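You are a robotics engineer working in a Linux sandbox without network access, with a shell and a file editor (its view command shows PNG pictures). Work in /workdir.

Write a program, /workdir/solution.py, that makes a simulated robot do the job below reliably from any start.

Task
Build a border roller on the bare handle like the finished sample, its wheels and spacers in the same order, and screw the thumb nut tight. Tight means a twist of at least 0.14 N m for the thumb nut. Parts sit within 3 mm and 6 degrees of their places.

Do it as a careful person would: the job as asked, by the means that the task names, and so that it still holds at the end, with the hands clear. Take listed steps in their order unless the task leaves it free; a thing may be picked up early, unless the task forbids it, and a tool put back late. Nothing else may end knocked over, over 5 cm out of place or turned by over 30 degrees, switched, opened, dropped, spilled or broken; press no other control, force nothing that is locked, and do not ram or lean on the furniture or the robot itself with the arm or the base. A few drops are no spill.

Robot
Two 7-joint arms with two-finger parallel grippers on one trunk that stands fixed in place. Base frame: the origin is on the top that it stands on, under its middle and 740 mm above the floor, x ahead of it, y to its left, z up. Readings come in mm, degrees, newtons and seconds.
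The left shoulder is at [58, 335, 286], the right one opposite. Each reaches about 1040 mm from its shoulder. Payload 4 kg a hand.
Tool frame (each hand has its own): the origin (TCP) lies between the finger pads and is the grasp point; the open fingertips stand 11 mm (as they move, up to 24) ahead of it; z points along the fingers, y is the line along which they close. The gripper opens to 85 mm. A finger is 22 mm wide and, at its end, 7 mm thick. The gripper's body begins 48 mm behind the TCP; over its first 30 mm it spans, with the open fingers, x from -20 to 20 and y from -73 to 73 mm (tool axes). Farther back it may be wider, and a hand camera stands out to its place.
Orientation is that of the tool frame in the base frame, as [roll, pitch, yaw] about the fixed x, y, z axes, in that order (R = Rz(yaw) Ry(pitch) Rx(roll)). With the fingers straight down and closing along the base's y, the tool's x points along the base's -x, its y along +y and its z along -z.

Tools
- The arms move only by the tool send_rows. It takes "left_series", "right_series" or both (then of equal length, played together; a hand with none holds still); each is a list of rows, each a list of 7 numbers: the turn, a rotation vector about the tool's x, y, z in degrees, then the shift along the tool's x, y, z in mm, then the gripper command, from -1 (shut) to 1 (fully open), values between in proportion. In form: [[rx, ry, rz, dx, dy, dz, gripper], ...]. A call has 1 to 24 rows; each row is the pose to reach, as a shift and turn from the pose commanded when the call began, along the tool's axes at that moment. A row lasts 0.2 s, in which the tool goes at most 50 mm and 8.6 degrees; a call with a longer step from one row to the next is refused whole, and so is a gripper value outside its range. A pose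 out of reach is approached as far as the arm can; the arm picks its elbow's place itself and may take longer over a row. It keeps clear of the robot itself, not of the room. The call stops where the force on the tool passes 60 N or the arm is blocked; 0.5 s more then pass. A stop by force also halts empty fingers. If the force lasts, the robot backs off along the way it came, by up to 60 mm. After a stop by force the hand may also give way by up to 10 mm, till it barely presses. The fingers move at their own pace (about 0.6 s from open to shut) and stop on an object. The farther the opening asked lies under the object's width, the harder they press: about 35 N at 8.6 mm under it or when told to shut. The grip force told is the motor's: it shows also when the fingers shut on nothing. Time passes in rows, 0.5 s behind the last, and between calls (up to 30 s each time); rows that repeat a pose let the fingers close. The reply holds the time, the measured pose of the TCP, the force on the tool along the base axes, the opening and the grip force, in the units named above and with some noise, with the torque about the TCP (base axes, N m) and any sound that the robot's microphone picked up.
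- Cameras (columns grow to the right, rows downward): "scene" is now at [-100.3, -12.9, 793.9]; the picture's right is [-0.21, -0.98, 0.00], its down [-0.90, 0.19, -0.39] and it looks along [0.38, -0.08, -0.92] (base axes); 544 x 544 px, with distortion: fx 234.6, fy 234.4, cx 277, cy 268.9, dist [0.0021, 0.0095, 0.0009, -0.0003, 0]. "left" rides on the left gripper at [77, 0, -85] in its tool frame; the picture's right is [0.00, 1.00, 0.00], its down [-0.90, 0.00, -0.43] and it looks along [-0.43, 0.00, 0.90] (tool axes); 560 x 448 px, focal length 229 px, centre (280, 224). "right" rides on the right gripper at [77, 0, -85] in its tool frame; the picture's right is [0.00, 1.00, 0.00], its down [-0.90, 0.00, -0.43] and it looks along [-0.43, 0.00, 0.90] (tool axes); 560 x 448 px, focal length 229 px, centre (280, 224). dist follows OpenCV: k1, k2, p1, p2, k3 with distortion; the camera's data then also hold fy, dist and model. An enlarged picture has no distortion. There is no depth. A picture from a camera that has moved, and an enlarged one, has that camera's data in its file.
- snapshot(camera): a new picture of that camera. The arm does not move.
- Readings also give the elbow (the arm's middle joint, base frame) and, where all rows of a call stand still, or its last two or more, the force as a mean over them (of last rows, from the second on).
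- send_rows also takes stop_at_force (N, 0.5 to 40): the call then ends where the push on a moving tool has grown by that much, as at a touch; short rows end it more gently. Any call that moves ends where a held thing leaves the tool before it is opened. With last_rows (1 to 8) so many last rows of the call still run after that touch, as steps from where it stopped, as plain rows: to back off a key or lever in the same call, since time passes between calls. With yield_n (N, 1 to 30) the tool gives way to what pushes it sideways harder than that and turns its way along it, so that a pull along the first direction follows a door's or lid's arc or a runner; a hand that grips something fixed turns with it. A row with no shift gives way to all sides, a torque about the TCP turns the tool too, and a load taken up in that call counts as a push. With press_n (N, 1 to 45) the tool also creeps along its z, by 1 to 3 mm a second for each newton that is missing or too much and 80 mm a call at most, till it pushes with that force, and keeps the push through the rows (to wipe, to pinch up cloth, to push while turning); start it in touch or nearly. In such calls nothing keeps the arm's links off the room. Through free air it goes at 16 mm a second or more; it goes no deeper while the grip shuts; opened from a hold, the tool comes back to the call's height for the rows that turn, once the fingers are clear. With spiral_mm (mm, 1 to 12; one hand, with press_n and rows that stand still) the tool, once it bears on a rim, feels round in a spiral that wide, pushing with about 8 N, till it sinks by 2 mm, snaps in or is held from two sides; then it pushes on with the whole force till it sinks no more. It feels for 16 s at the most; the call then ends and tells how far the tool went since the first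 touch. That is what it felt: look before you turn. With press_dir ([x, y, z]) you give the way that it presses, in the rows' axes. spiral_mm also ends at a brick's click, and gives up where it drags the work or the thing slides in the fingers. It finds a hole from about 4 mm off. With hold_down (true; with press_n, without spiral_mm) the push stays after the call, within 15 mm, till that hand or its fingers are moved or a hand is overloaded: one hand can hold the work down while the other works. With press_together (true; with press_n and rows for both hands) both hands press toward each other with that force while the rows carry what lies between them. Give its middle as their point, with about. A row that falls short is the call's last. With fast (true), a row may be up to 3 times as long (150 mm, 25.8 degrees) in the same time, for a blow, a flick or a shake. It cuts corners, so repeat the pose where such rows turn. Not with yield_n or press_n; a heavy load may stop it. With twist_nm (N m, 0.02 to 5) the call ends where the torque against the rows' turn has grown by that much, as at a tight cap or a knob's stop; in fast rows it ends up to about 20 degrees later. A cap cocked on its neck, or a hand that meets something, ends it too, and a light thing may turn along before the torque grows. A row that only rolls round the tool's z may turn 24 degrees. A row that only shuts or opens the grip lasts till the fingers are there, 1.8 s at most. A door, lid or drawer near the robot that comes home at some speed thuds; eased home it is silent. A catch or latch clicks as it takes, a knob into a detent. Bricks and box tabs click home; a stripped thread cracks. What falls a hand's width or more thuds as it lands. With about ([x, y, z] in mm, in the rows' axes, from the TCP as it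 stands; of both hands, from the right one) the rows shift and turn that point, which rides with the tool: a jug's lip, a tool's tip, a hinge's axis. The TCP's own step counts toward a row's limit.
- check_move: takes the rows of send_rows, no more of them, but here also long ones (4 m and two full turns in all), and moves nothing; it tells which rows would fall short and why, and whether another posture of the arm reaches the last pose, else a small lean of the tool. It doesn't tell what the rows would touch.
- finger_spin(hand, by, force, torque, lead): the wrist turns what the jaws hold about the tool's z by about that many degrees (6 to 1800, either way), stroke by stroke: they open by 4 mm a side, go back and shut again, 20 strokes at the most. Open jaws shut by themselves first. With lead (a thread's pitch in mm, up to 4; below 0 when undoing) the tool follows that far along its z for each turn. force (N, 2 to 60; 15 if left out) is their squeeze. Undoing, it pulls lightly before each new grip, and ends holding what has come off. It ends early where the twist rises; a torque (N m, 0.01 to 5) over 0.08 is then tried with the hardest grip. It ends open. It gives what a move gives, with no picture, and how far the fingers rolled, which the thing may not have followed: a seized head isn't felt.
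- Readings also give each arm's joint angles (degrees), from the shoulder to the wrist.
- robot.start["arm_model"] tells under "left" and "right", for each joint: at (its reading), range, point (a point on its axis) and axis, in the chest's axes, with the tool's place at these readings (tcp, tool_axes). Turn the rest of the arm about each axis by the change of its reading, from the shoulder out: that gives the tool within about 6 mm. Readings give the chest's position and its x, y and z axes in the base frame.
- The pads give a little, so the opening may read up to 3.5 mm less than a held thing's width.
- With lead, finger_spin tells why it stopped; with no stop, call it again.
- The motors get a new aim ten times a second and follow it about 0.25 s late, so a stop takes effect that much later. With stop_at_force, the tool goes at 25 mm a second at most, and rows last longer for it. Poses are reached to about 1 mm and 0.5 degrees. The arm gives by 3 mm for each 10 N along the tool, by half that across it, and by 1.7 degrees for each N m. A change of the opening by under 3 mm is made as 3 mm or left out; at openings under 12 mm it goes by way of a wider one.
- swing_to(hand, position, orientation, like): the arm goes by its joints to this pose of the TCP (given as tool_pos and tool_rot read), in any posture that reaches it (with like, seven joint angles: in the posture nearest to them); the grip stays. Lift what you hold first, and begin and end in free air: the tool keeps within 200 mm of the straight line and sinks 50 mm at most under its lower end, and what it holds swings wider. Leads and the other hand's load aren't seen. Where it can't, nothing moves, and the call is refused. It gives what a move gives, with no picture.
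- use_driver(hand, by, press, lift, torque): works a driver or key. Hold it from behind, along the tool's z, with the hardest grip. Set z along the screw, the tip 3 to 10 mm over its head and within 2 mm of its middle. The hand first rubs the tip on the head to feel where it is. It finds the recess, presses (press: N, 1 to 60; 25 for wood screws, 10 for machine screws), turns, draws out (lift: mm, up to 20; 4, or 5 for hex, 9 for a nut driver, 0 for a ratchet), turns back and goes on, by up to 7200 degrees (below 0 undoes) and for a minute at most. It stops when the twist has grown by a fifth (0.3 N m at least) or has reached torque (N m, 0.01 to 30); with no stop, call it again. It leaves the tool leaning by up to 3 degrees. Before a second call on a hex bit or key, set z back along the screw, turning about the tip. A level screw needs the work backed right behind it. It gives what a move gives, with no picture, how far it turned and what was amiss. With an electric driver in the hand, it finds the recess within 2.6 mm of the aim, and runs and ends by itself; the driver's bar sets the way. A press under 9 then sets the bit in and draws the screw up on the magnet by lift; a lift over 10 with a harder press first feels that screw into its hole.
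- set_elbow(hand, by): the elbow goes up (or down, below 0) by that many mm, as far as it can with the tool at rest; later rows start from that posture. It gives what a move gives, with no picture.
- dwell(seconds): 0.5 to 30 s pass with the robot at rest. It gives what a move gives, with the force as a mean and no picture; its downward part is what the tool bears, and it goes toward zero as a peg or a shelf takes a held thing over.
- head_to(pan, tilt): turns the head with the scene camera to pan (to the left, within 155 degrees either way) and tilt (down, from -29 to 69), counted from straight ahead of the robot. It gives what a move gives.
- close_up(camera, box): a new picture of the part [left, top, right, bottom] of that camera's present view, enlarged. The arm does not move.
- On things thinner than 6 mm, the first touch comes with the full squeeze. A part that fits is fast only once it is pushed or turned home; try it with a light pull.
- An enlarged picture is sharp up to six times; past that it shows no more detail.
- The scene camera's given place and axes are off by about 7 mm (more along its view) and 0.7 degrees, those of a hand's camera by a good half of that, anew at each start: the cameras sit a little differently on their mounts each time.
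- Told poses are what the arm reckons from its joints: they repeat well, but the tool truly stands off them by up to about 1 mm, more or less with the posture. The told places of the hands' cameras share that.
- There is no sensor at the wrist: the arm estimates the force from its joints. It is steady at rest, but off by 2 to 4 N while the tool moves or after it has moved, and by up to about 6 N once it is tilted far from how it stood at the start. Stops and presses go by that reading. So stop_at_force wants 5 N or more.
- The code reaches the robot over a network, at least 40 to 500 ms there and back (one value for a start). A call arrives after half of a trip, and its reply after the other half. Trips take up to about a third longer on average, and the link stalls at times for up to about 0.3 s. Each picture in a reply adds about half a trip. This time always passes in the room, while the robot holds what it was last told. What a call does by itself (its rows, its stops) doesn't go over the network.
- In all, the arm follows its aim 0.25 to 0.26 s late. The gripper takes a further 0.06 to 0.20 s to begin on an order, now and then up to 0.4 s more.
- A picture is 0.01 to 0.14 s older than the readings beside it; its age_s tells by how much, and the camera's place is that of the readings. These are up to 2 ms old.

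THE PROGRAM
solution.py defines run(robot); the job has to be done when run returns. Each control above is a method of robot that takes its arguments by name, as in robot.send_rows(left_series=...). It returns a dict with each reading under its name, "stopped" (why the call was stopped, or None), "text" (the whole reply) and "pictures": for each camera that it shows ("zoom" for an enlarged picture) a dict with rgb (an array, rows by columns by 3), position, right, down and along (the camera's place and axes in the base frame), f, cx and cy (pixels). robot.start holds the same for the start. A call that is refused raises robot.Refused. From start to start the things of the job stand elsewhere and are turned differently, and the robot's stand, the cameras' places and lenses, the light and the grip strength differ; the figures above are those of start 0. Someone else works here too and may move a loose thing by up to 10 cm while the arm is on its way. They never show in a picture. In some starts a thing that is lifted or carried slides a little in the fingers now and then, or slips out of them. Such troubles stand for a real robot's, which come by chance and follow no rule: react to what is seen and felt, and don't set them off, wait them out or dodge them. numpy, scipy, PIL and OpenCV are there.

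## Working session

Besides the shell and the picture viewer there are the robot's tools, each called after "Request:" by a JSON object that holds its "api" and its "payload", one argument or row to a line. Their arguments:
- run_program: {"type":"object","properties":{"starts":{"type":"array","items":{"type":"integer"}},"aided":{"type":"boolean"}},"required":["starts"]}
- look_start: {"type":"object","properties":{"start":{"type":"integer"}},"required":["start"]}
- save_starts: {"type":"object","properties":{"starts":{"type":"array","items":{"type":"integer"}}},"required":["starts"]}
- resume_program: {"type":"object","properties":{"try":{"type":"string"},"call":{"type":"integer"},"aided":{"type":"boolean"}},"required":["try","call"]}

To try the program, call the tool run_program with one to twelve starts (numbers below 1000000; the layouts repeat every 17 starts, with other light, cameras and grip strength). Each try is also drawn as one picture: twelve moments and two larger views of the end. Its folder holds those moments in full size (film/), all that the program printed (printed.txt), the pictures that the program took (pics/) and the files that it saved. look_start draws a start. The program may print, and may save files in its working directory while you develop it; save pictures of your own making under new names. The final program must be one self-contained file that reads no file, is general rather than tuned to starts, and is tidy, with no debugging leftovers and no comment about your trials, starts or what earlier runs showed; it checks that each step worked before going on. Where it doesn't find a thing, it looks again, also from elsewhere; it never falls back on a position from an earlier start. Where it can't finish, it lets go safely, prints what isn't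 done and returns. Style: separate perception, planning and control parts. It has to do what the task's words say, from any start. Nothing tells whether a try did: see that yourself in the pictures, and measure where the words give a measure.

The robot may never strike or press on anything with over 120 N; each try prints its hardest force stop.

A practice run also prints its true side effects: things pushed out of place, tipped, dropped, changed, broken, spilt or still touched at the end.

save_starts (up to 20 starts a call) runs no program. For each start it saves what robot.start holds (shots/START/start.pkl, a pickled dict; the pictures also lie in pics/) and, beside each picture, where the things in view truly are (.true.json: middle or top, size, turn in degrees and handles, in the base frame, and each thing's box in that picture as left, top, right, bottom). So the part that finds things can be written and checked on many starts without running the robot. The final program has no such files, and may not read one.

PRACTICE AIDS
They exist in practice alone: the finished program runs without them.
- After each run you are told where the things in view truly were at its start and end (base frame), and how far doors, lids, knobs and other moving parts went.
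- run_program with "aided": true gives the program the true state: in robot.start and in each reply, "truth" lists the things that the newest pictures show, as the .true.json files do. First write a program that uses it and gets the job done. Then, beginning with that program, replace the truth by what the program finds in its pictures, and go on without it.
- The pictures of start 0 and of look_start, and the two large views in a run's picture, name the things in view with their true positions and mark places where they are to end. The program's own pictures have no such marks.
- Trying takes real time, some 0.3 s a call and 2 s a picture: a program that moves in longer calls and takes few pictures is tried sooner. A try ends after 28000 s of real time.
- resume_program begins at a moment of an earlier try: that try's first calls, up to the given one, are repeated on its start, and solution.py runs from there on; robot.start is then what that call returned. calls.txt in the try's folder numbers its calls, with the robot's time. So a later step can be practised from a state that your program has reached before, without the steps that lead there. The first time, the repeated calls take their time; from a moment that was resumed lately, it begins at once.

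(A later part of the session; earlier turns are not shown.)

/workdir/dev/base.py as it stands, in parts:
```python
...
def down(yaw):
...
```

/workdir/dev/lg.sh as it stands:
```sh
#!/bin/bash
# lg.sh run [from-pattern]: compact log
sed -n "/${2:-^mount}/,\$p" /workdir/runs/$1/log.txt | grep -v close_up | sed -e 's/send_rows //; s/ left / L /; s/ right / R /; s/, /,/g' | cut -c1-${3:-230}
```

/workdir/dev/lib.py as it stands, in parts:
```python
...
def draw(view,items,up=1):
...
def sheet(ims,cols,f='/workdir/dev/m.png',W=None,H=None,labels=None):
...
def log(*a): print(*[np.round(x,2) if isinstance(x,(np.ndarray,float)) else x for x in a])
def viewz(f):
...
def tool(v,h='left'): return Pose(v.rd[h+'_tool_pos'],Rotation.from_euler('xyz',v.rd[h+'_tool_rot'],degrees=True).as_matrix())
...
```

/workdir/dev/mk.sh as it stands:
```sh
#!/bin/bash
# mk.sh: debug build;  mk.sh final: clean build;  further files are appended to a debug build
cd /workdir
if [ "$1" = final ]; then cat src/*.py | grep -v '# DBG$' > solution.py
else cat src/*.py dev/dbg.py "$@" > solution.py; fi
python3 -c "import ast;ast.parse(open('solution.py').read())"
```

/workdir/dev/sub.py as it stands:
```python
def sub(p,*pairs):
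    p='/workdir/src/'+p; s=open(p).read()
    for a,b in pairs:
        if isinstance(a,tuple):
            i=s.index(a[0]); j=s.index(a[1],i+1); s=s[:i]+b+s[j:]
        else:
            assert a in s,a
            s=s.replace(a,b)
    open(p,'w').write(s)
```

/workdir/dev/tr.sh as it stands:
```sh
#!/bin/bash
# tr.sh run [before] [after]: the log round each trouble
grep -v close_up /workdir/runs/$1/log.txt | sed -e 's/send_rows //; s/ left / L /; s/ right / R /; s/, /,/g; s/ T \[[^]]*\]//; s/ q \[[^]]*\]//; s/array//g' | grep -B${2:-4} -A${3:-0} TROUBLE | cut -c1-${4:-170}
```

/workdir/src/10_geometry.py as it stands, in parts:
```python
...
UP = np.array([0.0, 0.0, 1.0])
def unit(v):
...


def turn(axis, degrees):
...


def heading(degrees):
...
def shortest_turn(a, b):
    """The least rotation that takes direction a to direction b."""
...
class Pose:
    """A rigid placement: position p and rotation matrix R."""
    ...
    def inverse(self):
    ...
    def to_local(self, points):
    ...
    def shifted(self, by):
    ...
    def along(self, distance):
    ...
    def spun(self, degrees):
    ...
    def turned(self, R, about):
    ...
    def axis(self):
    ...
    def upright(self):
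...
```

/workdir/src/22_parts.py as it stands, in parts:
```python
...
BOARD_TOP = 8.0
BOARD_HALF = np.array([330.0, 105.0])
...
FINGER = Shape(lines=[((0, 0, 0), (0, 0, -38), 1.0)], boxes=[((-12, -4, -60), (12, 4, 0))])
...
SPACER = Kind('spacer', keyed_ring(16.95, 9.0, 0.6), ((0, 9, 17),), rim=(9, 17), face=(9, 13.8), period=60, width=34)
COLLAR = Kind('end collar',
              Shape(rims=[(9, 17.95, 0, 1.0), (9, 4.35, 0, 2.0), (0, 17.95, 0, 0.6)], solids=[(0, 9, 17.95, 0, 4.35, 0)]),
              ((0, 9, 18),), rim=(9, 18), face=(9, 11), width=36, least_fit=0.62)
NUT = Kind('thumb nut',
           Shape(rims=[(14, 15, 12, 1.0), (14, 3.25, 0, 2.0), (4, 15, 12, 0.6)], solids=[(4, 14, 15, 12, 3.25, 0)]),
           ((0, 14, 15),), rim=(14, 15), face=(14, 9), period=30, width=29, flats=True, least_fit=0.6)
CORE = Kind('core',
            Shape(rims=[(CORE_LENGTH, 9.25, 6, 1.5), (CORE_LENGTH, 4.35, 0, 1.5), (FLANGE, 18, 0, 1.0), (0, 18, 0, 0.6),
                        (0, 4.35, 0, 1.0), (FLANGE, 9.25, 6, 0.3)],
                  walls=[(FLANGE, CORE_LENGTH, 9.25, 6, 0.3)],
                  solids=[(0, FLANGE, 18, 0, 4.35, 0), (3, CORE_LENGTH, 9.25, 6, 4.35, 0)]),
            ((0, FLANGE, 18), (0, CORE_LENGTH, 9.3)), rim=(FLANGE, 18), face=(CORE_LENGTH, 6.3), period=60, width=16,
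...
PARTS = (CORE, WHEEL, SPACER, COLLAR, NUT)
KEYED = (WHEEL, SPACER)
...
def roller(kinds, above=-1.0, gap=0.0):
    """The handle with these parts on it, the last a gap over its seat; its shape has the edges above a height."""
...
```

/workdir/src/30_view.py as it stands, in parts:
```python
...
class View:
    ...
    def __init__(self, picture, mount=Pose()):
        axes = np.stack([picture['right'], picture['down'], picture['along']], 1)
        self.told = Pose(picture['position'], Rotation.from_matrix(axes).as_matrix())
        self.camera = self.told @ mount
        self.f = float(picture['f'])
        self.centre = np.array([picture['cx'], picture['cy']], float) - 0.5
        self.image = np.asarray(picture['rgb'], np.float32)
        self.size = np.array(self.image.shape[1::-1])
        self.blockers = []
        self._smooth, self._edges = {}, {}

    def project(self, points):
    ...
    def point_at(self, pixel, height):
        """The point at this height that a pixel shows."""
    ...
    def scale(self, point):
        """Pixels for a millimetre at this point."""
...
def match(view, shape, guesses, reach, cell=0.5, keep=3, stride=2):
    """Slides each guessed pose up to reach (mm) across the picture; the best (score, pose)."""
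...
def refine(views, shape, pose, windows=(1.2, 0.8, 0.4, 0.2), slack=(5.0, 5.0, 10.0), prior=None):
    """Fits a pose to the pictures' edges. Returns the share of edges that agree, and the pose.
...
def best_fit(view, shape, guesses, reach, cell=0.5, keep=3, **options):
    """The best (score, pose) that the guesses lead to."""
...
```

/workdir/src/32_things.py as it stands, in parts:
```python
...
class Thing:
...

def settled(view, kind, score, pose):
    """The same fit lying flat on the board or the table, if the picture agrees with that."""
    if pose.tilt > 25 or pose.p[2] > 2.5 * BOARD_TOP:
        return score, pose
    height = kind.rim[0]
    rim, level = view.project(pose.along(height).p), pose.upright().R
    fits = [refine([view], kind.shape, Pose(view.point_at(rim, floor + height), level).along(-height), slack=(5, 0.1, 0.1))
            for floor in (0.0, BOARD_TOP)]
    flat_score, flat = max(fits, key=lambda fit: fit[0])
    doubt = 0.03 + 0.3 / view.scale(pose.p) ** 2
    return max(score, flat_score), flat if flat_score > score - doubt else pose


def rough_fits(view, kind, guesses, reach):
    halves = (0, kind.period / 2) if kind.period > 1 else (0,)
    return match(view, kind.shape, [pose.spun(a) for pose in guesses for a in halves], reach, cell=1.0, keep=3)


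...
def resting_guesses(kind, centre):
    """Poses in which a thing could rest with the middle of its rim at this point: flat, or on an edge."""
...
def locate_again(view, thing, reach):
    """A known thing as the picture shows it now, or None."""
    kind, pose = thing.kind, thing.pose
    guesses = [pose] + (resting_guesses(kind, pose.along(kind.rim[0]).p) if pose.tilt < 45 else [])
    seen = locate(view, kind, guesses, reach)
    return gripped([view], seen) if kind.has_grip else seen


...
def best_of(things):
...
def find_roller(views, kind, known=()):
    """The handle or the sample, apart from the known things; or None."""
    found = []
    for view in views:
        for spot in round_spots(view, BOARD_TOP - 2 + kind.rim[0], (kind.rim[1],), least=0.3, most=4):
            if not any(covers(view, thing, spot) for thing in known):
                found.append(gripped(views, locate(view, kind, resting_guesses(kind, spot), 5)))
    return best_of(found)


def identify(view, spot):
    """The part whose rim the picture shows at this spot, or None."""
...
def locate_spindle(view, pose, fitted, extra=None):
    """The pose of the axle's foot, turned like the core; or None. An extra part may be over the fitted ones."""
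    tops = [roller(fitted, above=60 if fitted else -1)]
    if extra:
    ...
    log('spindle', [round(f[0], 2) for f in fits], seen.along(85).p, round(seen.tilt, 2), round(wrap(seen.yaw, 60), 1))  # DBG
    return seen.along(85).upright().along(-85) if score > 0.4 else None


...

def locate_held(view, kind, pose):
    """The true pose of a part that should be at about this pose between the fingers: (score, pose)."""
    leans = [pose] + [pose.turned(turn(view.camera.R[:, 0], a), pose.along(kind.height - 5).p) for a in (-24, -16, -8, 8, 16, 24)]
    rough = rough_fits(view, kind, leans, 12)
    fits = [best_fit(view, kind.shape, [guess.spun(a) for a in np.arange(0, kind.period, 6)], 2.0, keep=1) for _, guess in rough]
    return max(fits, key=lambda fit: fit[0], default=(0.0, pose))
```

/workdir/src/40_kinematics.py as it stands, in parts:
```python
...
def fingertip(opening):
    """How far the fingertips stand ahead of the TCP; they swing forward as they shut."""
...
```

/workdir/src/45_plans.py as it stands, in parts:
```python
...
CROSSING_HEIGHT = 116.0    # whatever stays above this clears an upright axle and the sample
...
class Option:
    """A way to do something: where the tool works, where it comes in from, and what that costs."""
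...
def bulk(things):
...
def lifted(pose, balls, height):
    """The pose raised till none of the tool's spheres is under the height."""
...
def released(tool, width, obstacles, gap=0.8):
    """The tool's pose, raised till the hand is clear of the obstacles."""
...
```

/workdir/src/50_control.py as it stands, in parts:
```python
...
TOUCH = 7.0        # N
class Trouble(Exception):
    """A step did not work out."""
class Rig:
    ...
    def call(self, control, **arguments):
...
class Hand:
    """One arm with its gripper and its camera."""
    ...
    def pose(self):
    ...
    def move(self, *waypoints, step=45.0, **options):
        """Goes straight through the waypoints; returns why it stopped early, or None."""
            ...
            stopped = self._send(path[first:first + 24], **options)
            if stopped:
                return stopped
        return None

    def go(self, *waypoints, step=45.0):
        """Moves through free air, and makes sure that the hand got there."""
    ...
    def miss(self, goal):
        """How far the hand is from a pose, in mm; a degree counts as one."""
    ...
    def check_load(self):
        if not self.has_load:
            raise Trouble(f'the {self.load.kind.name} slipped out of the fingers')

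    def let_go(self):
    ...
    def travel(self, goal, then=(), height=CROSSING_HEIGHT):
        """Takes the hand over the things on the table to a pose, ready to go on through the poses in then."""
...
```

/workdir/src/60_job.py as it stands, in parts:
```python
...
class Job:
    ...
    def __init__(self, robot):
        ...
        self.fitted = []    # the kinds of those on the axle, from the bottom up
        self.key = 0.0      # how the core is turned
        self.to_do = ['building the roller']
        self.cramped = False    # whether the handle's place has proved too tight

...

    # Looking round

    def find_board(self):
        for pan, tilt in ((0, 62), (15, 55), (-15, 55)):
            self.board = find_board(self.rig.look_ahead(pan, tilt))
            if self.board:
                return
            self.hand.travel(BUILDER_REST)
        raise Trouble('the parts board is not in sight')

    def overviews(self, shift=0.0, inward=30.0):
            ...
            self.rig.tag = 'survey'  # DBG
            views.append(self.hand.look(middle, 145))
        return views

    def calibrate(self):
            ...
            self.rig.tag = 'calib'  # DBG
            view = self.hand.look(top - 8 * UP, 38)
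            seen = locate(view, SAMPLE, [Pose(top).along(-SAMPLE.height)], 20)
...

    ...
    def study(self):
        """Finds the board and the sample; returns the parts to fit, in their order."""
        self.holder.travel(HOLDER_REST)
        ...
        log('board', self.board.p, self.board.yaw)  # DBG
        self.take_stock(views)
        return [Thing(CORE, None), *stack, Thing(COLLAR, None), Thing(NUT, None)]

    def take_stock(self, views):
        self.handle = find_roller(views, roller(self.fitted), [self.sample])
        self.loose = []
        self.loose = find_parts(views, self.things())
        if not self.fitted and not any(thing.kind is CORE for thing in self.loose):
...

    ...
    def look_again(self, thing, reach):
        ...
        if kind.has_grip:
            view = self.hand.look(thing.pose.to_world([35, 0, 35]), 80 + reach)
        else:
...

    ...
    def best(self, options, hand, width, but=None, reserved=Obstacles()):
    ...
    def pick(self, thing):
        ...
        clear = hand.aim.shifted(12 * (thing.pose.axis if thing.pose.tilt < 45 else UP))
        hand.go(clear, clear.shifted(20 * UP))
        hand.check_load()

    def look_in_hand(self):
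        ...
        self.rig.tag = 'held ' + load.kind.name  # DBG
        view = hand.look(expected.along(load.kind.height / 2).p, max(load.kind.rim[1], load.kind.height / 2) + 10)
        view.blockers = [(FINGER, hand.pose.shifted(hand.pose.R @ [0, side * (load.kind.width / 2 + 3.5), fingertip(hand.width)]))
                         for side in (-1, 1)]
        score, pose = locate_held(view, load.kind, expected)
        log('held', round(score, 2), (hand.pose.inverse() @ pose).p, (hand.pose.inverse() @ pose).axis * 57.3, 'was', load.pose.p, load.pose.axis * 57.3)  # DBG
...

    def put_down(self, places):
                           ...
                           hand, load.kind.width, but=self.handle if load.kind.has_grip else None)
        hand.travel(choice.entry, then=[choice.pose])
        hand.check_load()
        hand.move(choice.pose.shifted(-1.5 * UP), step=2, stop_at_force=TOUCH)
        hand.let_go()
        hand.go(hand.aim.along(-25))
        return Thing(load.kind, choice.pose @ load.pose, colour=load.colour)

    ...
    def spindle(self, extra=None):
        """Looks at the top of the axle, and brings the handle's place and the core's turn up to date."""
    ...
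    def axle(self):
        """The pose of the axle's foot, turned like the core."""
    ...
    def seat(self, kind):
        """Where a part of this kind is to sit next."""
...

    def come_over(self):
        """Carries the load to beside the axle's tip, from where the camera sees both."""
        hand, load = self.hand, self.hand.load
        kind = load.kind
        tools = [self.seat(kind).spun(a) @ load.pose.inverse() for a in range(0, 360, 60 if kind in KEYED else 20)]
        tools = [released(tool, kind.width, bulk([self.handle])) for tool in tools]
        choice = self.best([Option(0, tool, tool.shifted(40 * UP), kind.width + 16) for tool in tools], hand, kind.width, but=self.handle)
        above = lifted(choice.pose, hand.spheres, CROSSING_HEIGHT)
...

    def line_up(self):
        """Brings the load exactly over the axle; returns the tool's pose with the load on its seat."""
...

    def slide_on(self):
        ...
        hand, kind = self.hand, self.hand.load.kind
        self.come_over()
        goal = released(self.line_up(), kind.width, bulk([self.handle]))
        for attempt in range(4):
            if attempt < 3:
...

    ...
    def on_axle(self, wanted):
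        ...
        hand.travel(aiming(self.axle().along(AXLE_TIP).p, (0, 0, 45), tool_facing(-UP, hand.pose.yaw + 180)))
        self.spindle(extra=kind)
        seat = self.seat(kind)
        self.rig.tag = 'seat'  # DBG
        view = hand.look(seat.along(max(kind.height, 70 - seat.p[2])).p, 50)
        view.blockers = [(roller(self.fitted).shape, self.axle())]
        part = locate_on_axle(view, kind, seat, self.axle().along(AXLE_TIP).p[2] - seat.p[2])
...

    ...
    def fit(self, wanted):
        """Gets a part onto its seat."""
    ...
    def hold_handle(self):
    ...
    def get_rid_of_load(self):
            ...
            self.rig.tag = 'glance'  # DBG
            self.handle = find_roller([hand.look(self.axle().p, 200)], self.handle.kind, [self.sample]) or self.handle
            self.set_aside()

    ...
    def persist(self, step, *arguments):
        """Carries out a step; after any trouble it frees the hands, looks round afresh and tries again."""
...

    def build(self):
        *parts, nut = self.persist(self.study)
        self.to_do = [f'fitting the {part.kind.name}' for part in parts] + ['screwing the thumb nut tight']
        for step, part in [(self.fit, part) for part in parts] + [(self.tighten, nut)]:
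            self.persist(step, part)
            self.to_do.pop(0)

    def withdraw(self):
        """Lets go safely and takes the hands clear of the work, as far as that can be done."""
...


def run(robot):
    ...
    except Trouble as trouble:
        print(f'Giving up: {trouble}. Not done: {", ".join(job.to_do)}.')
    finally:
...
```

View /workdir/dev/m.png

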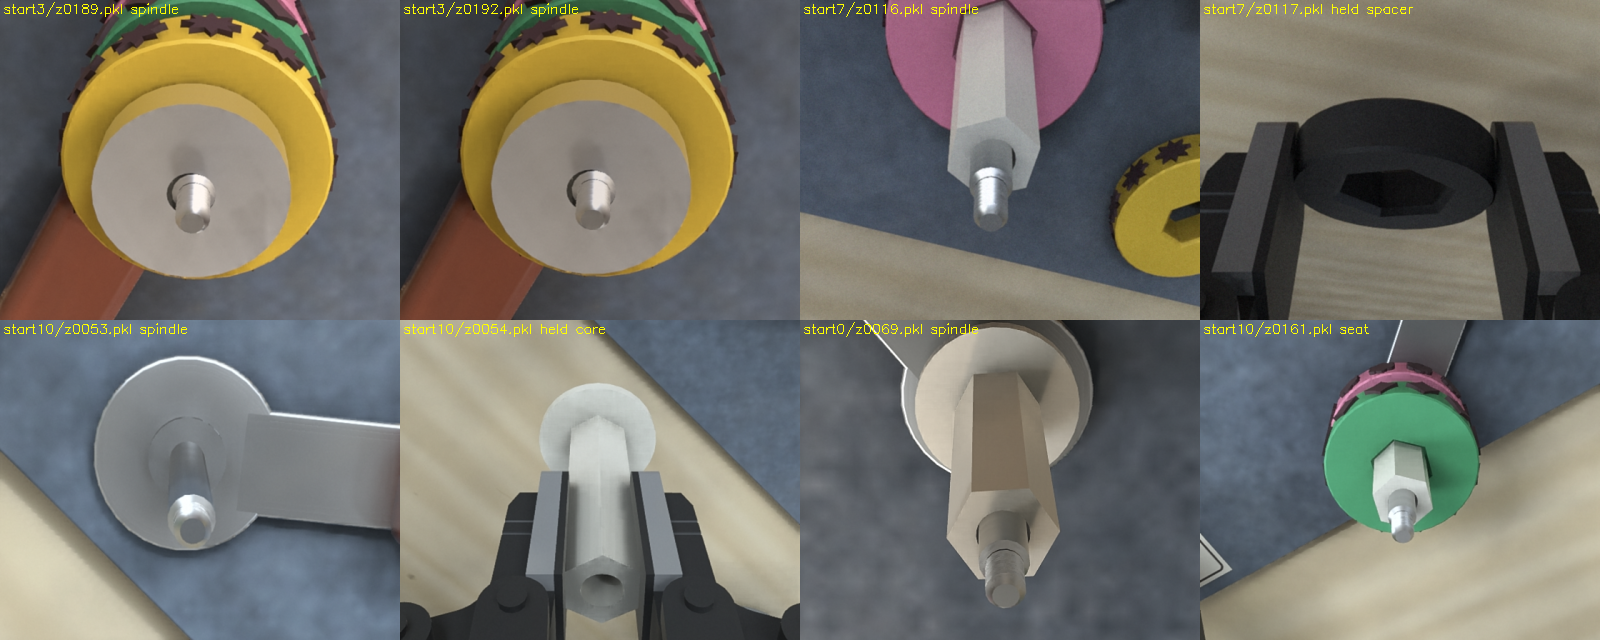

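```bash
cd /workdir && python3 - <<'E'
exec(open('/workdir/dev/lib.py').read())
for f,kind,was,ax in (('021_start7/z0117',SPACER,(5.82,-.09,22.79),(-26.98,0.04,-50.55)),('021_start10/z0054',CORE,(.46,.09,63.79),(0,0,-1))):
    v=viewz(f'runs/{f}.pkl'); T=tool(v)
    for t in v.truth:
        m=T.to_local(t.get('middle',(0,0,0)))
        if np.linalg.norm(m)<70: print(t,m)
    exp=T@Pose(was,shortest_turn(UP,unit(ax)))
    v.blockers = [(FINGER, T.shifted(T.R @ [0, side * (kind.width / 2 + 3.5), fingertip(kind.width)])) for side in (-1, 1)]
    for a in range(-64,65,8):
        p=exp.turned(turn(v.camera.R[:,0],a),exp.along(kind.height-5).p)
        r=rough_fits(v,kind,[p],12)[0]
        s,q=best_fit(v,kind.shape,[r[1].spun(b) for b in np.arange(0,kind.period,6)],2.0,keep=1)
        q=T.inverse()@q
        print(a,round(r[0],2),round(s,2),q.along(kind.height/2).p,round(np.degrees(np.arctan2(q.axis[0],-q.axis[2])),1))
E
```

```text
-64 0.17 0.18 [ 2.53  8.52 19.2 ] 33.7
-56 0.18 0.15 [-6.65  0.4  25.  ] 28.8
-48 0.19 0.15 [-3.69 -0.57 22.86] 19.7
-40 0.19 0.15 [-1.48 -0.16 21.43] 11.2
-32 0.2 0.16 [ 1.33  0.95 19.65] 2.7
-24 0.21 0.22 [ 5.11  0.64 17.57] -9.4
-16 0.25 0.26 [ 8.98  0.8  14.66] -16.0
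-8 0.27 0.28 [ 0.88 -0.33 18.77] -22.7
0 0.33 0.66 [ 3.36  0.28 17.32] -29.3
8 0.28 0.34 [-0.92  2.32 21.24] -35.2
16 0.34 0.22 [-8.76  0.1  25.31] -44.2
24 0.45 0.28 [-9.6  -4.45 27.06] -54.5
32 0.37 0.3 [-4.72  2.88 24.41] -63.2
40 0.36 0.38 [-1.58  0.33 23.24] -69.5
48 0.34 0.48 [ 5.03  0.53 17.58] -75.7
56 0.27 0.34 [ 8.15  0.8  15.5 ] -80.5
64 0.23 0.24 [-4.14  0.83 23.22] -90.6
-64 0.2 0.2 [-25.22   1.06  16.29] 64.4
-56 0.21 0.12 [-27.99  -0.85  19.39] 56.3
-48 0.19 0.24 [-10.8    2.21  21.28] 46.4
-40 0.16 0.15 [-20.33   3.67  24.98] 40.3
-32 0.18 0.24 [-11.34   1.39  27.3 ] 32.6
-24 0.21 0.21 [-12.83   0.8   27.67] 25.1
-16 0.22 0.42 [ 7.48  1.48 29.18] 13.6
-8 0.3 0.43 [ 5.85  1.37 28.44] 9.5
0 0.3 0.41 [ 2.33  1.15 29.  ] 1.8
8 0.29 0.47 [-0.79  1.16 27.16] -3.9
16 0.23 0.34 [-4.14  1.02 27.6 ] -12.4
24 0.17 0.2 [-2.72  3.32 27.21] -21.4
32 0.14 0.15 [18.17 -1.65 28.36] -33.5
40 0.17 0.18 [22.7   1.67 26.72] -43.4
48 0.16 0.15 [26.98  0.38 21.63] -47.2
56 0.17 0.08 [30.37  0.77 19.13] -55.8
64 0.18 0.13 [33.42 -2.31 13.05] -58.0
```

```bash
cd /workdir && python3 - <<'E'
exec(open('/workdir/dev/lib.py').read())
kind=CORE
v=viewz('runs/021_start10/z0054.pkl'); T=tool(v)
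print([ (t['name'] if 'name' in t else t) for t in v.truth][:3])
exp=T@Pose((.46,.09,63.79),np.diag([1,-1,-1]))
v.blockers = [(FINGER, T.shifted(T.R @ [0, side * (kind.width / 2 + 3.5), fingertip(kind.width)])) for side in (-1, 1)]
ims=[draw(v,[(kind.shape,exp)])]
for reach in (1,2,4):
    s,q=best_fit(v,kind.shape,[exp.spun(b) for b in np.arange(0,kind.period,6)],reach,keep=1); l=T.inverse()@q
    print(s,l.p,l.axis*57.3)
s,q=refine([v],kind.shape,exp); l=T.inverse()@q; print(s,l.p,l.axis*57.3)
ims.append(draw(v,[(kind.shape,q)]))
sheet(ims,2)
E
```

```text
['roller handle', 'roller core', 'pink pattern wheel']
0.36475485752481784 [ 0.63  1.19 60.6 ] [  2.93  -0.01 -57.23]
0.36475485752481784 [ 0.63  1.19 60.6 ] [  2.93  -0.01 -57.23]
0.36475485752481784 [ 0.63  1.19 60.6 ] [  2.93  -0.01 -57.23]
0.41312544136202695 [ 1.34  1.14 61.24] [  1.83   0.02 -57.27]
```

View /workdir/dev/m.png

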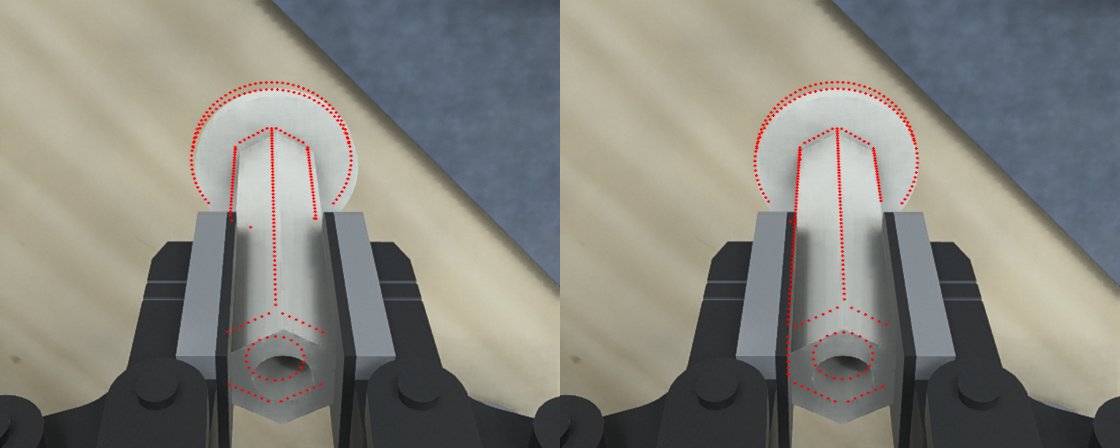

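```bash
cd /workdir && cat > dev/t_held.py <<'E'
exec(open('/workdir/dev/lib.py').read())
import re
def locate_held2(view, kind, pose):
    pivot = pose.along(kind.height - 5).p
    guesses = [pose.turned(turn(view.camera.R[:, 0], a), pivot).along(-z) for a in range(-28, 29, 4) for z in range(-6, 13, 3)]
    starts = [pose] + [guess for _, guess in match(view, kind.shape, guesses, 8, cell=0.7, keep=5)]
    fits = [best_fit(view, kind.shape, [guess.spun(a) for a in np.arange(0, kind.period, 6)], 2.0, keep=1) for guess in starts]
    return max(fits, key=lambda fit: fit[0])
K={k.name:k for k in PARTS}; T1=0;n=0
for r in sys.argv[1:]:
  for run in sorted(glob.glob('runs/'+r)):
    ls=open(run+'/log.txt').read().split('\n')
    for i,l in enumerate(ls):
        if not l.startswith('held'): continue
        m=re.match(r'# (\d+) close_up left held (.*)',ls[i-1]); kind=K[m[2]]
        x=[float(a) for a in re.findall(r'-?\d+\.?\d*',l)]
        v=viewz(f'{run}/z{int(m[1]):04d}.pkl'); T=tool(v)
        exp=T@Pose(x[7:10],shortest_turn(UP,unit(x[10:13])))
        v.blockers = [(FINGER, T.shifted(T.R @ [0, side * (kind.width / 2 + 3.5), fingertip(kind.width)])) for side in (-1, 1)]
        old=T@Pose(x[1:4],shortest_turn(UP,unit(x[4:7])))
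        sp=max(np.arange(0,kind.period,6),key=lambda a:match(v,kind.shape,[old.spun(a)],1)[0][0])
        t=time.time(); s,q=locate_held2(v,kind,exp.spun(sp)); T1+=time.time()-t;n+=1
        q=T.inverse()@q
        d=np.linalg.norm(q.p-x[1:4]); dw=np.linalg.norm(q.p-x[7:10])
        if d>0.5 or abs(s-x[0])>0.05 or dw>2.5: print(run[9:],m[1],kind.name,'old',x[0],x[1:5],'new',round(s,2),q.p,round(q.axis[0]*57.3,1),'was',x[7:11])
print(T1/n,n)
E
python3 dev/t_held.py '021*' '020*'
```

```text
start10 54 core old 0.42 [0.36, 1.17, 60.61, 9.77] new 0.69 [ 0.79  1.19 59.6 ] -0.1 was [0.46, 0.09, 63.79, -0.12]
start10 84 core old 0.72 [-0.2, -1.89, 62.65, -0.17] new 0.72 [-0.19 -1.89 62.64] -0.2 was [-0.25, 0.81, 63.08, -0.13]
start10 335 thumb nut old 0.85 [-0.56, -0.93, 32.08, -0.27] new 0.85 [-0.71 -0.92 32.24] -0.1 was [-0.53, 0.5, 27.7, 0.02]
start13 96 core old 0.8 [-0.92, -0.26, 60.71, -0.1] new 0.81 [-0.85 -0.26 60.52] 0.0 was [-0.44, 0.04, 63.32, 0.14]
start13 161 wheel old 0.71 [-7.57, -1.45, 27.02, 19.25] new 0.72 [-7.6  -1.45 27.07] 19.2 was [-7.02, -0.17, 23.15, 19.39]
start7 117 spacer old 0.27 [-6.03, -1.38, 30.57, -48.25] new 0.67 [ 5.55  0.53 21.24] -28.0 was [5.82, -0.09, 22.79, -26.98]
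start0 182 wheel old 0.81 [0.82, -0.56, 29.6, -0.22] new 0.81 [ 0.76 -0.56 29.66] -0.2 was [-0.17, 0.05, 23.36, -0.17]
0.4076247103512287 128
```

```bash
cd /workdir && for s in 1 13; do dev/tr.sh 021_start$s 9 0 150 | head -10; done; python3 - <<'E'
exec(open('/workdir/dev/lib.py').read())
ims=[];lb=[]
for r in ('021_start1','021_start13'):
    k=0
    for f in sorted(glob.glob(f'runs/{r}/z*.pkl')):
        v=viewz(f)
        if v.tag=='again core':
            k+=1
            if k in(2,3,4,5):
                ims.append(draw(v,[])); lb.append(f[9:]+' '+v.tag); print(f,[(t['middle'],t.get('turn'),t.get('tilt')) for t in v.truth if t['name']=='roller core'])
sheet(ims,4,W=400,H=320,labels=lb)
E
```

```text
# 40 96.2 L  [245.5,-44.2,62.1] [-179.9,10.0,29.8] F [-0.3,0.4,0.1] w 16.0 30.5 
# 41 99.8 L {'stop_at_force': 7.0} [245.7,-44.6,38.6] [-179.9,9.8,29.8] F [0.4,-0.5,5.2] w 16.0 30.7 
# 42 101.8 L  [245.5,-44.6,38.7] [-179.9,9.9,29.8] F [1.0,-1.0,0.9] w 32.0 0.0 
# 43 102.8 L  [250.0,-42.6,61.7] [180.0,9.9,29.8] F [0.5,0.5,0.0] w 32.0 0.1 
option 35.1 [234.96 -51.51  32.9 ] lean 50 yaw 30 open 34
# 44 105.0 L  [250.1,-42.1,190.1] [179.9,10.0,29.8] F [0.3,0.3,0.2] w 85.2 0.1 
# 45 111.1 swing_to L  [208.3,-66.6,188.5] [-179.9,49.9,-150.1] F [0.3,1.8,1.6] w 85.2 0.0 
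# 46 112.3 L  [208.7,-66.8,138.7] [-180.0,50.1,-150.0] F [-1.2,0.1,1.6] w 85.2 0.0 
again core None
TROUBLE the core is not where it was
held 0.89 [42.04  0.76 26.19] [-56.35  -0.16 -10.38] was [41.87  0.46 26.03] [-56.36  -0.15 -10.33]
option 3.5 [ 279.93 -115.66   91.13] lean 80 yaw 211 open 32
# 67 130.1 L  [279.0,-116.2,116.0] [179.8,79.5,29.8] F [-1.4,0.6,-1.1] w 18.3 34.5 
# 68 133.5 L {'stop_at_force': 7.0} [279.4,-115.8,90.2] [-179.9,79.4,30.1] F [-2.3,0.4,0.0] w 18.3 34.8 
# 69 134.9 L  [279.4,-115.8,90.2] [-179.9,79.4,30.1] F [-2.3,0.3,0.1] w 32.4 0.0 
# 70 135.7 L  [300.7,-103.4,94.8] [-179.9,79.4,30.2] F [-2.3,1.1,-3.8] w 32.4 0.0 
option 0.7 [ 264.58 -125.36  108.23] lean 0 yaw 180 open 34
# 71 139.8 L  [264.4,-125.9,148.0] [-179.9,0.0,0.2] F [-2.0,0.4,0.6] w 84.9 0.1 
again core None
TROUBLE the core is not where it wasTraceback (most recent call last):
  File "<stdin>", line 10, in <module>
KeyError: 'middle'
```

View /workdir/dev/m.png

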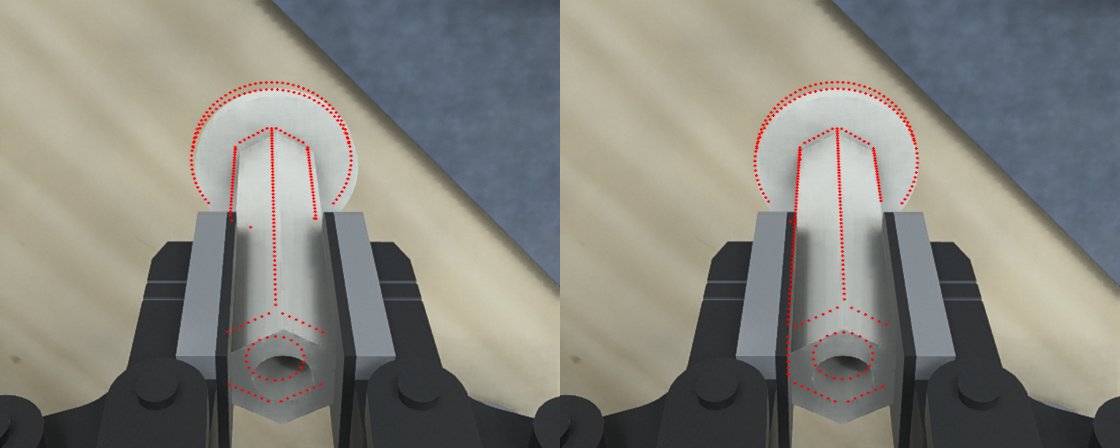

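```bash
cd /workdir && python3 - <<'E'
exec(open('/workdir/dev/lib.py').read())
ims=[];lb=[]
for r in ('021_start1','021_start13'):
    k=0
    for f in sorted(glob.glob(f'runs/{r}/z*.pkl')):
        v=viewz(f)
        if v.tag in('again core','held core'):
            k+=1
            if k in(2,3,4,5):
                ims.append(draw(v,[])); lb.append(f[9:]+' '+v.tag); print(f,[{a:b for a,b in t.items() if a not in('box','size','name','boxes')} for t in v.truth if t['name']=='roller core'])
sheet(ims,4,W=400,H=320,labels=lb)
E
dev/lg.sh 021_start13 | grep -v '^#' | sed -n '/^again core/,/^seat core (/p' | cut -c1-150 | grep -v "^   [swet]"
```

```text
runs/021_start1/z0034.pkl [{'centre': [174.0, 92.0, 13.0], 'yaw': -129.0, 'tilt': 98, 'foot_top_z': [-16.0, 43.0]}]
runs/021_start1/z0039.pkl [{'centre': [174.0, 91.0, 45.0], 'yaw': -124.0, 'tilt': 98, 'foot_top_z': [16.0, 74.0]}]
runs/021_start1/z0047.pkl [{'centre': [255.0, -29.0, 21.0], 'yaw': -51.0, 'tilt': 98, 'foot_top_z': [-5.0, 48.0]}]
runs/021_start1/z0062.pkl [{'centre': [255.0, -29.0, 21.0], 'yaw': -51.0, 'tilt': 98, 'foot_top_z': [-5.0, 48.0]}]
runs/021_start13/z0048.pkl [{'centre': [157.0, 67.0, 13.0], 'yaw': 62.0, 'tilt': 98, 'foot_top_z': [-13.0, 40.0]}]
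runs/021_start13/z0053.pkl [{'centre': [156.0, 66.0, 46.0], 'yaw': 62.0, 'tilt': 98, 'foot_top_z': [20.0, 71.0]}]
runs/021_start13/z0059.pkl [{'centre': [261.0, -119.0, 21.0], 'yaw': 119.0, 'tilt': 99, 'foot_top_z': [-8.0, 51.0]}]
runs/021_start13/z0061.pkl [{'centre': [261.0, -119.0, 21.0], 'yaw': 119.0, 'tilt': 99, 'foot_top_z': [-8.0, 51.0]}]
again core (0.8,array([184.32, 49.39, 18.73]),98.0,32.1)
option 51.0 [144.45  72.61  29.79] lean 0 yaw 150 open 34
again core (0.81,array([184.1 , 49.66, 18.54]),98.1,32.1)
held 0.82 [45.69  0.91 11.47] [-56.69   0.41   8.36] was [45.97  0.09 11.16] [-56.73   0.17   8.04]
option 24.9 [ 252.45 -130.96   37.82] lean 0 yaw 210 open 32
option 43.6 [ 250.19 -133.67   37.71] lean 20 yaw 210 open 34
again core (0.84,array([ 287.11,-102.48,  27.6 ]),99.4,-55.8)
option 44.3 [ 246.8  -129.87   38.14] lean 20 yaw 214 open 34
again core (0.87,array([ 286.86,-102.27,  27.39]),99.4,-71.7)
held 0.89 [42.04  0.76 26.19] [-56.35  -0.16 -10.38] was [41.87  0.46 26.03] [-56.36  -0.15 -10.33]
option 3.5 [ 279.93 -115.66   91.13] lean 80 yaw 211 open 32
option 0.7 [ 264.58 -125.36  108.23] lean 0 yaw 180 open 34
again core None
TROUBLE the core is not where it was
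stock 
   handle 0.71 [379.5  95.6  54. ] t0 y-165 None 
   core 0.88 [284.1 -73.4  40.3] t0 y-2 [229. 218. 203.] 
spindle [0.74,0.38] [379.99  96.63  92.98] 0.22 -0.6
seat core None
option 0.1 [284.09 -73.43  71.19] lean 0 yaw 58 open 34
again core (0.93,array([284.61,-73.14,  8.89]),0.2,-2.0)
option 0.0 [284.6  -72.92  72.07] lean 0 yaw 58 open 34
again core (0.88,array([284.41,-73.1 ,  8.88]),0.2,-2.1)
option 0.0 [379.75  96.44  79.9 ] lean 0 yaw 60 open 32
spindle [0.64] [379.61  96.52  92.92] 0.16 -0.8
held 0.8 [-0.92 -0.26 60.71] [ -0.1    0.05 -57.3 ] was [-0.44  0.04 63.32] [  0.14  -0.14 -57.3 ]
short -0.24
spindle [0.47,0.53] [379.95  95.89  92.94] 0.31 -0.4
seat core (0.87,array([ 0.21,-0.2 ,-0.02]),0.1)
```

View /workdir/dev/m.png

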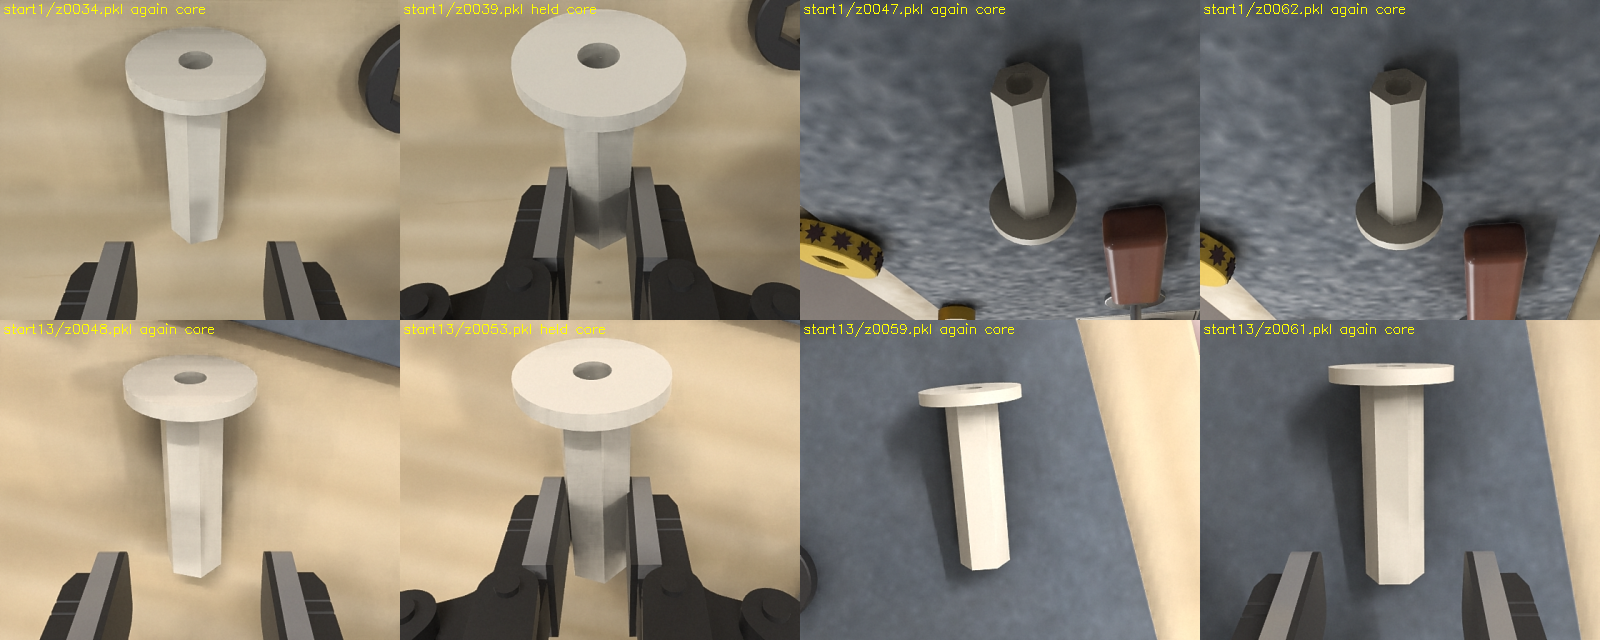

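```bash
cd /workdir && python3 - <<'E'
exec(open('dev/sub.py').read())
sub('30_view.py',("        self.blockers = []\n","        self.blockers = []    # (shape, pose) of what is known to stand in the way\n        self.board = None     # the parts board's pose, once it is known\n"))
sub('32_things.py',
 (('def settled(','def rough_fits('),
'''def floors(board, kind, point):
    """The heights on which a thing could lie flat at this point."""
    if board is None:
        return [0.0, BOARD_TOP]
    inside = (BOARD_HALF - np.abs(board.to_local(point)[:2])).min()
    return [0.0] * bool(inside < 0) + [BOARD_TOP] * bool(inside > (-70 if kind.has_grip else -8))


def settled(view, kind, score, pose):
    """The same fit lying flat on the board or the table, if the picture agrees with that."""
    if pose.tilt > 25 or pose.p[2] > 2.5 * BOARD_TOP:
        return score, pose
    height = kind.rim[0]
    rim, level = view.project(pose.along(height).p), pose.upright().R
    fits = [refine([view], kind.shape, Pose(view.point_at(rim, floor + height), level).along(-height), slack=(5, 0.1, 0.1))
            for floor in floors(view.board, kind, pose.p)]
    flat_score, flat = max(fits, key=lambda fit: fit[0])
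    doubt = 0.03 + 0.3 / view.scale(pose.p) ** 2
    return max(score, flat_score), flat if flat_score > score - doubt else pose


'''),
 ('''    guesses = [pose] + (resting_guesses(kind, pose.along(kind.rim[0]).p) if pose.tilt < 45 else [])
''','''    if pose.tilt < 45:
        guesses = [pose, *resting_guesses(kind, pose.along(kind.rim[0]).p)]
    else:
        guesses = [pose.turned(turn(UP, a), thing.middle) for a in range(-21, 22, 3)]
'''),
 ("    return best_of(found)\n\n\ndef locate_spindle","    return best_of(core for core in found if core and core.score > 0.72)\n\n\ndef locate_spindle"),
 ("if score > 0.4 else None","if score > 0.32 else None"),
 (('def locate_held(','THE_END'),'') if False else ('''    leans = [pose] + [pose.turned(turn(view.camera.R[:, 0], a), pose.along(kind.height - 5).p) for a in (-24, -16, -8, 8, 16, 24)]
    rough = rough_fits(view, kind, leans, 12)
    fits = [best_fit(view, kind.shape, [guess.spun(a) for a in np.arange(0, kind.period, 6)], 2.0, keep=1) for _, guess in rough]
    return max(fits, key=lambda fit: fit[0], default=(0.0, pose))
''','''    pivot = pose.along(kind.height - 5).p
    guesses = [pose.turned(turn(view.camera.R[:, 0], a), pivot).along(-z) for a in range(-28, 29, 4) for z in range(-6, 13, 3)]
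    likely = [pose] + [guess for _, guess in match(view, kind.shape, guesses, 8, cell=0.7, keep=5)]
    fits = [best_fit(view, kind.shape, [guess.spun(a) for a in np.arange(0, kind.period, 6)], 2.0, keep=1) for guess in likely]
    return max(fits, key=lambda fit: fit[0])
'''))
sub('60_job.py',
 ("    # Looking round\n\n",'''    # Looking round

    def look(self, point, half):
        view = self.hand.look(point, half)
        view.board = self.board
        return view

'''),
 ('self.hand.look(middle','self.look(middle'),('self.hand.look(top','self.look(top'),('self.hand.look(thing','self.look(thing'),
 ('view = hand.look(','view = self.look('),('[hand.look(','[self.look('),
 ('''        for view in views:
            view.camera = view.told @ self.hand.mount
''','''        for view in views:
            view.camera = view.told @ self.hand.mount
'''),
 ('''        self.take_stock(views)
        return [Thing(CORE, None), *stack, Thing(COLLAR, None), Thing(NUT, None)]
''','''        for view in views:
            view.board = self.board
        self.take_stock(views)
        self.to_fit = [Thing(CORE, None), *stack, Thing(COLLAR, None), Thing(NUT, None)]
'''),
 ('"""Finds the board and the sample; returns the parts to fit, in their order."""','"""Finds the board, the sample and the loose things, and reads the order of the parts."""'),
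 ('''        self.handle = find_roller(views, roller(self.fitted), [self.sample])
        self.loose = []
''','''        self.handle = self.find_handle(views)
        self.loose = []
'''),
 ('''    def take_stock(self, views):''','''    def find_handle(self, views):
        """The handle with the fitted parts, and perhaps with the next one; or None."""
        stacks = [self.fitted] + [[*self.fitted, part.kind] for part in self.to_fit[:1]]
        return best_of(find_roller(views, roller(stack), [self.sample]) for stack in stacks)

    def take_stock(self, views):'''),
 ('find_roller([self.look(self.axle().p, 200)], self.handle.kind, [self.sample])','self.find_handle([self.look(self.axle().p, 200)])'),
 ("        self.to_do = ['building the roller']\n",""),
 ("        self.key = 0.0 ","        self.to_fit = []    # the parts that are still to go on, in their order\n        self.key = 0.0 "),
 (('    def come_over(self','    def line_up('),
'''    def way_on(self):
        """Tool poses that lead the load to its seat: beside the axle, where the camera sees both; over it; down."""
        hand, load = self.hand, self.hand.load
        kind = load.kind
        tools = [self.seat(kind).spun(a) @ load.pose.inverse() for a in range(0, 360, 60 if kind in KEYED else 20)]
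        tools = [released(tool, kind.width, bulk([self.handle])) for tool in tools]
        choice = self.best([Option(0, tool, tool.shifted(40 * UP), kind.width + 16) for tool in tools], hand, kind.width, but=self.handle)
        above = lifted(choice.pose, hand.spheres, CROSSING_HEIGHT)
        return above.shifted(-48 * heading(above.yaw)), above, choice.pose

'''),
 ('''        kind = load.kind
        self.spindle()
''','''        kind = load.kind
        hand.check_load()
        self.spindle()
'''),
 ('''        self.come_over()
        goal =''','''        beside, above, down = self.way_on()
        hand.travel(beside, then=[above, down])
        goal ='''),
 ('''        self.come_over()
        self.hold_handle()
''','''        beside, above, down = self.way_on()
        hand.travel(above, then=[beside, down])
        self.hold_handle()
        hand.go(beside)
'''),
 ('''        self.spindle(extra=kind)
''','''        self.spindle(extra=kind)
        self.handle.kind = roller(self.fitted)
'''),
 ('view.blockers = [(roller(self.fitted).shape, self.axle())]','view.blockers = [(self.handle.kind.shape, self.axle())]'),
 (('    def build(self','    def withdraw('),
'''    def build(self):
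        self.persist(self.study)
        while self.to_fit:
            self.persist(self.tighten if self.to_fit[0].kind is NUT else self.fit, self.to_fit[0])
            self.to_fit.pop(0)

'''),
 ('''        print(f'Giving up: {trouble}. Not done: {", ".join(job.to_do)}.')''',
  '''        parts = ', '.join(part.kind.name for part in job.to_fit) or 'all parts'
        print(f'Giving up: {trouble}. Not done: fitting {parts}; tightening the thumb nut.')'''),
)
sub('50_control.py',
 ('''            if stopped:
                raise Trouble(f'the {self.name} hand {stopped}')
''','''            if self.load:
                self.check_load()
            if stopped:
                raise Trouble(f'the {self.name} hand was {stopped}')
'''))
E
grep -n "check_load" src/*.py
cat > dev/drop.py <<'E'

# practice only: lets loads fall, to try the recovery
import random as _rnd
_R=_rnd.Random(); _DROPS={}
_send0=Hand._send
def _dsend(self,poses,**o):
    if self.load is not None and self.opening==0 and self.width>5:
        k=self.load.kind.name
        if not hasattr(_R,'s'): _R.s=1; _R.seed(int(abs(self.rig.robot.start['left_tool_pos'][0])*10)+SEED)
        if len(poses)>=2 and self.miss(poses[-1])>8 and _DROPS.get(k,0)<QUOTA.get(k,0) and _R.random()<CHANCE:
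            _DROPS[k]=_DROPS.get(k,0)+1
            n=_R.randrange(1,len(poses)+1)
            steps=[self.aim.inverse()@p for p in poses]
            w=2*(self.load.kind.width+8)/85-1
            rows=[[*Rotation.from_matrix(s.R).as_rotvec(degrees=True),*s.p,-1 if i<n-1 else w] for i,s in enumerate(steps)][:n+2]
            rows+=[rows[-1]]*(3 if len(rows)<21 else 0)
            log('DROP',k,poses[n-1].p)
            self.rig.call('send_rows',left_series=np.array(rows).tolist(),**o); self.aim=self.pose
            self.rig.call('send_rows',left_series=[[0,0,0,0,0,20*0,-1]]*3)
            return 'stopped: dropped'
    return _send0(self,poses,**o)
Hand._send=_dsend
E
cat > dev/q.py <<'E'
SEED=1; CHANCE=0.35; QUOTA={'core':1,'wheel':2,'spacer':2,'end collar':1,'thumb nut':2,'handle':1}
E
dev/mk.sh dev/drop.py dev/q.py
```

```text
src/50_control.py:119:                self.check_load()
src/50_control.py:138:    def check_load(self):
src/60_job.py:214:        hand.check_load()
src/60_job.py:218:        hand.check_load()
src/60_job.py:238:        hand.check_load()
src/60_job.py:307:        hand.check_load()
src/60_job.py:330:            hand.check_load()
src/60_job.py:345:        hand.check_load()
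```

```bash
cd /workdir && python3 - <<'E'
exec(open('dev/sub.py').read())
sub('50_control.py',
 ('''        if not self.has_load:
            raise Trouble(f'the {self.load.kind.name} slipped out of the fingers')
''','''        if self.load and not self.has_load:
            lost, self.load = self.load, None
            raise Trouble(f'the {lost.kind.name} slipped out of the fingers')
'''),
 ('''            if self.load:
                self.check_load()
''','''            self.check_load()
'''))
sub('60_job.py',
 ("clear.shifted(20 * UP))\n        hand.check_load()\n","clear.shifted(20 * UP))\n"),
 ("        hand, load = self.hand, self.hand.load\n        hand.check_load()\n","        hand, load = self.hand, self.hand.load\n"),
 ("then=[choice.pose])\n        hand.check_load()\n","then=[choice.pose])\n"),
 ("        hand.move(choice.pose.shifted(-1.5 * UP), step=2, stop_at_force=TOUCH)\n","        hand.move(choice.pose.shifted(-1.5 * UP), step=2, stop_at_force=TOUCH)\n        hand.check_load()\n"),
 ("        hand.check_load()\n        self.spindle()\n        self.look_in_hand()\n","        self.spindle()\n        self.look_in_hand()\n"),
 ("        score, pose = locate_held(","        hand.check_load()\n        score, pose = locate_held("),
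)
E
dev/mk.sh dev/drop.py dev/q.py
```

```text
(no output)
```

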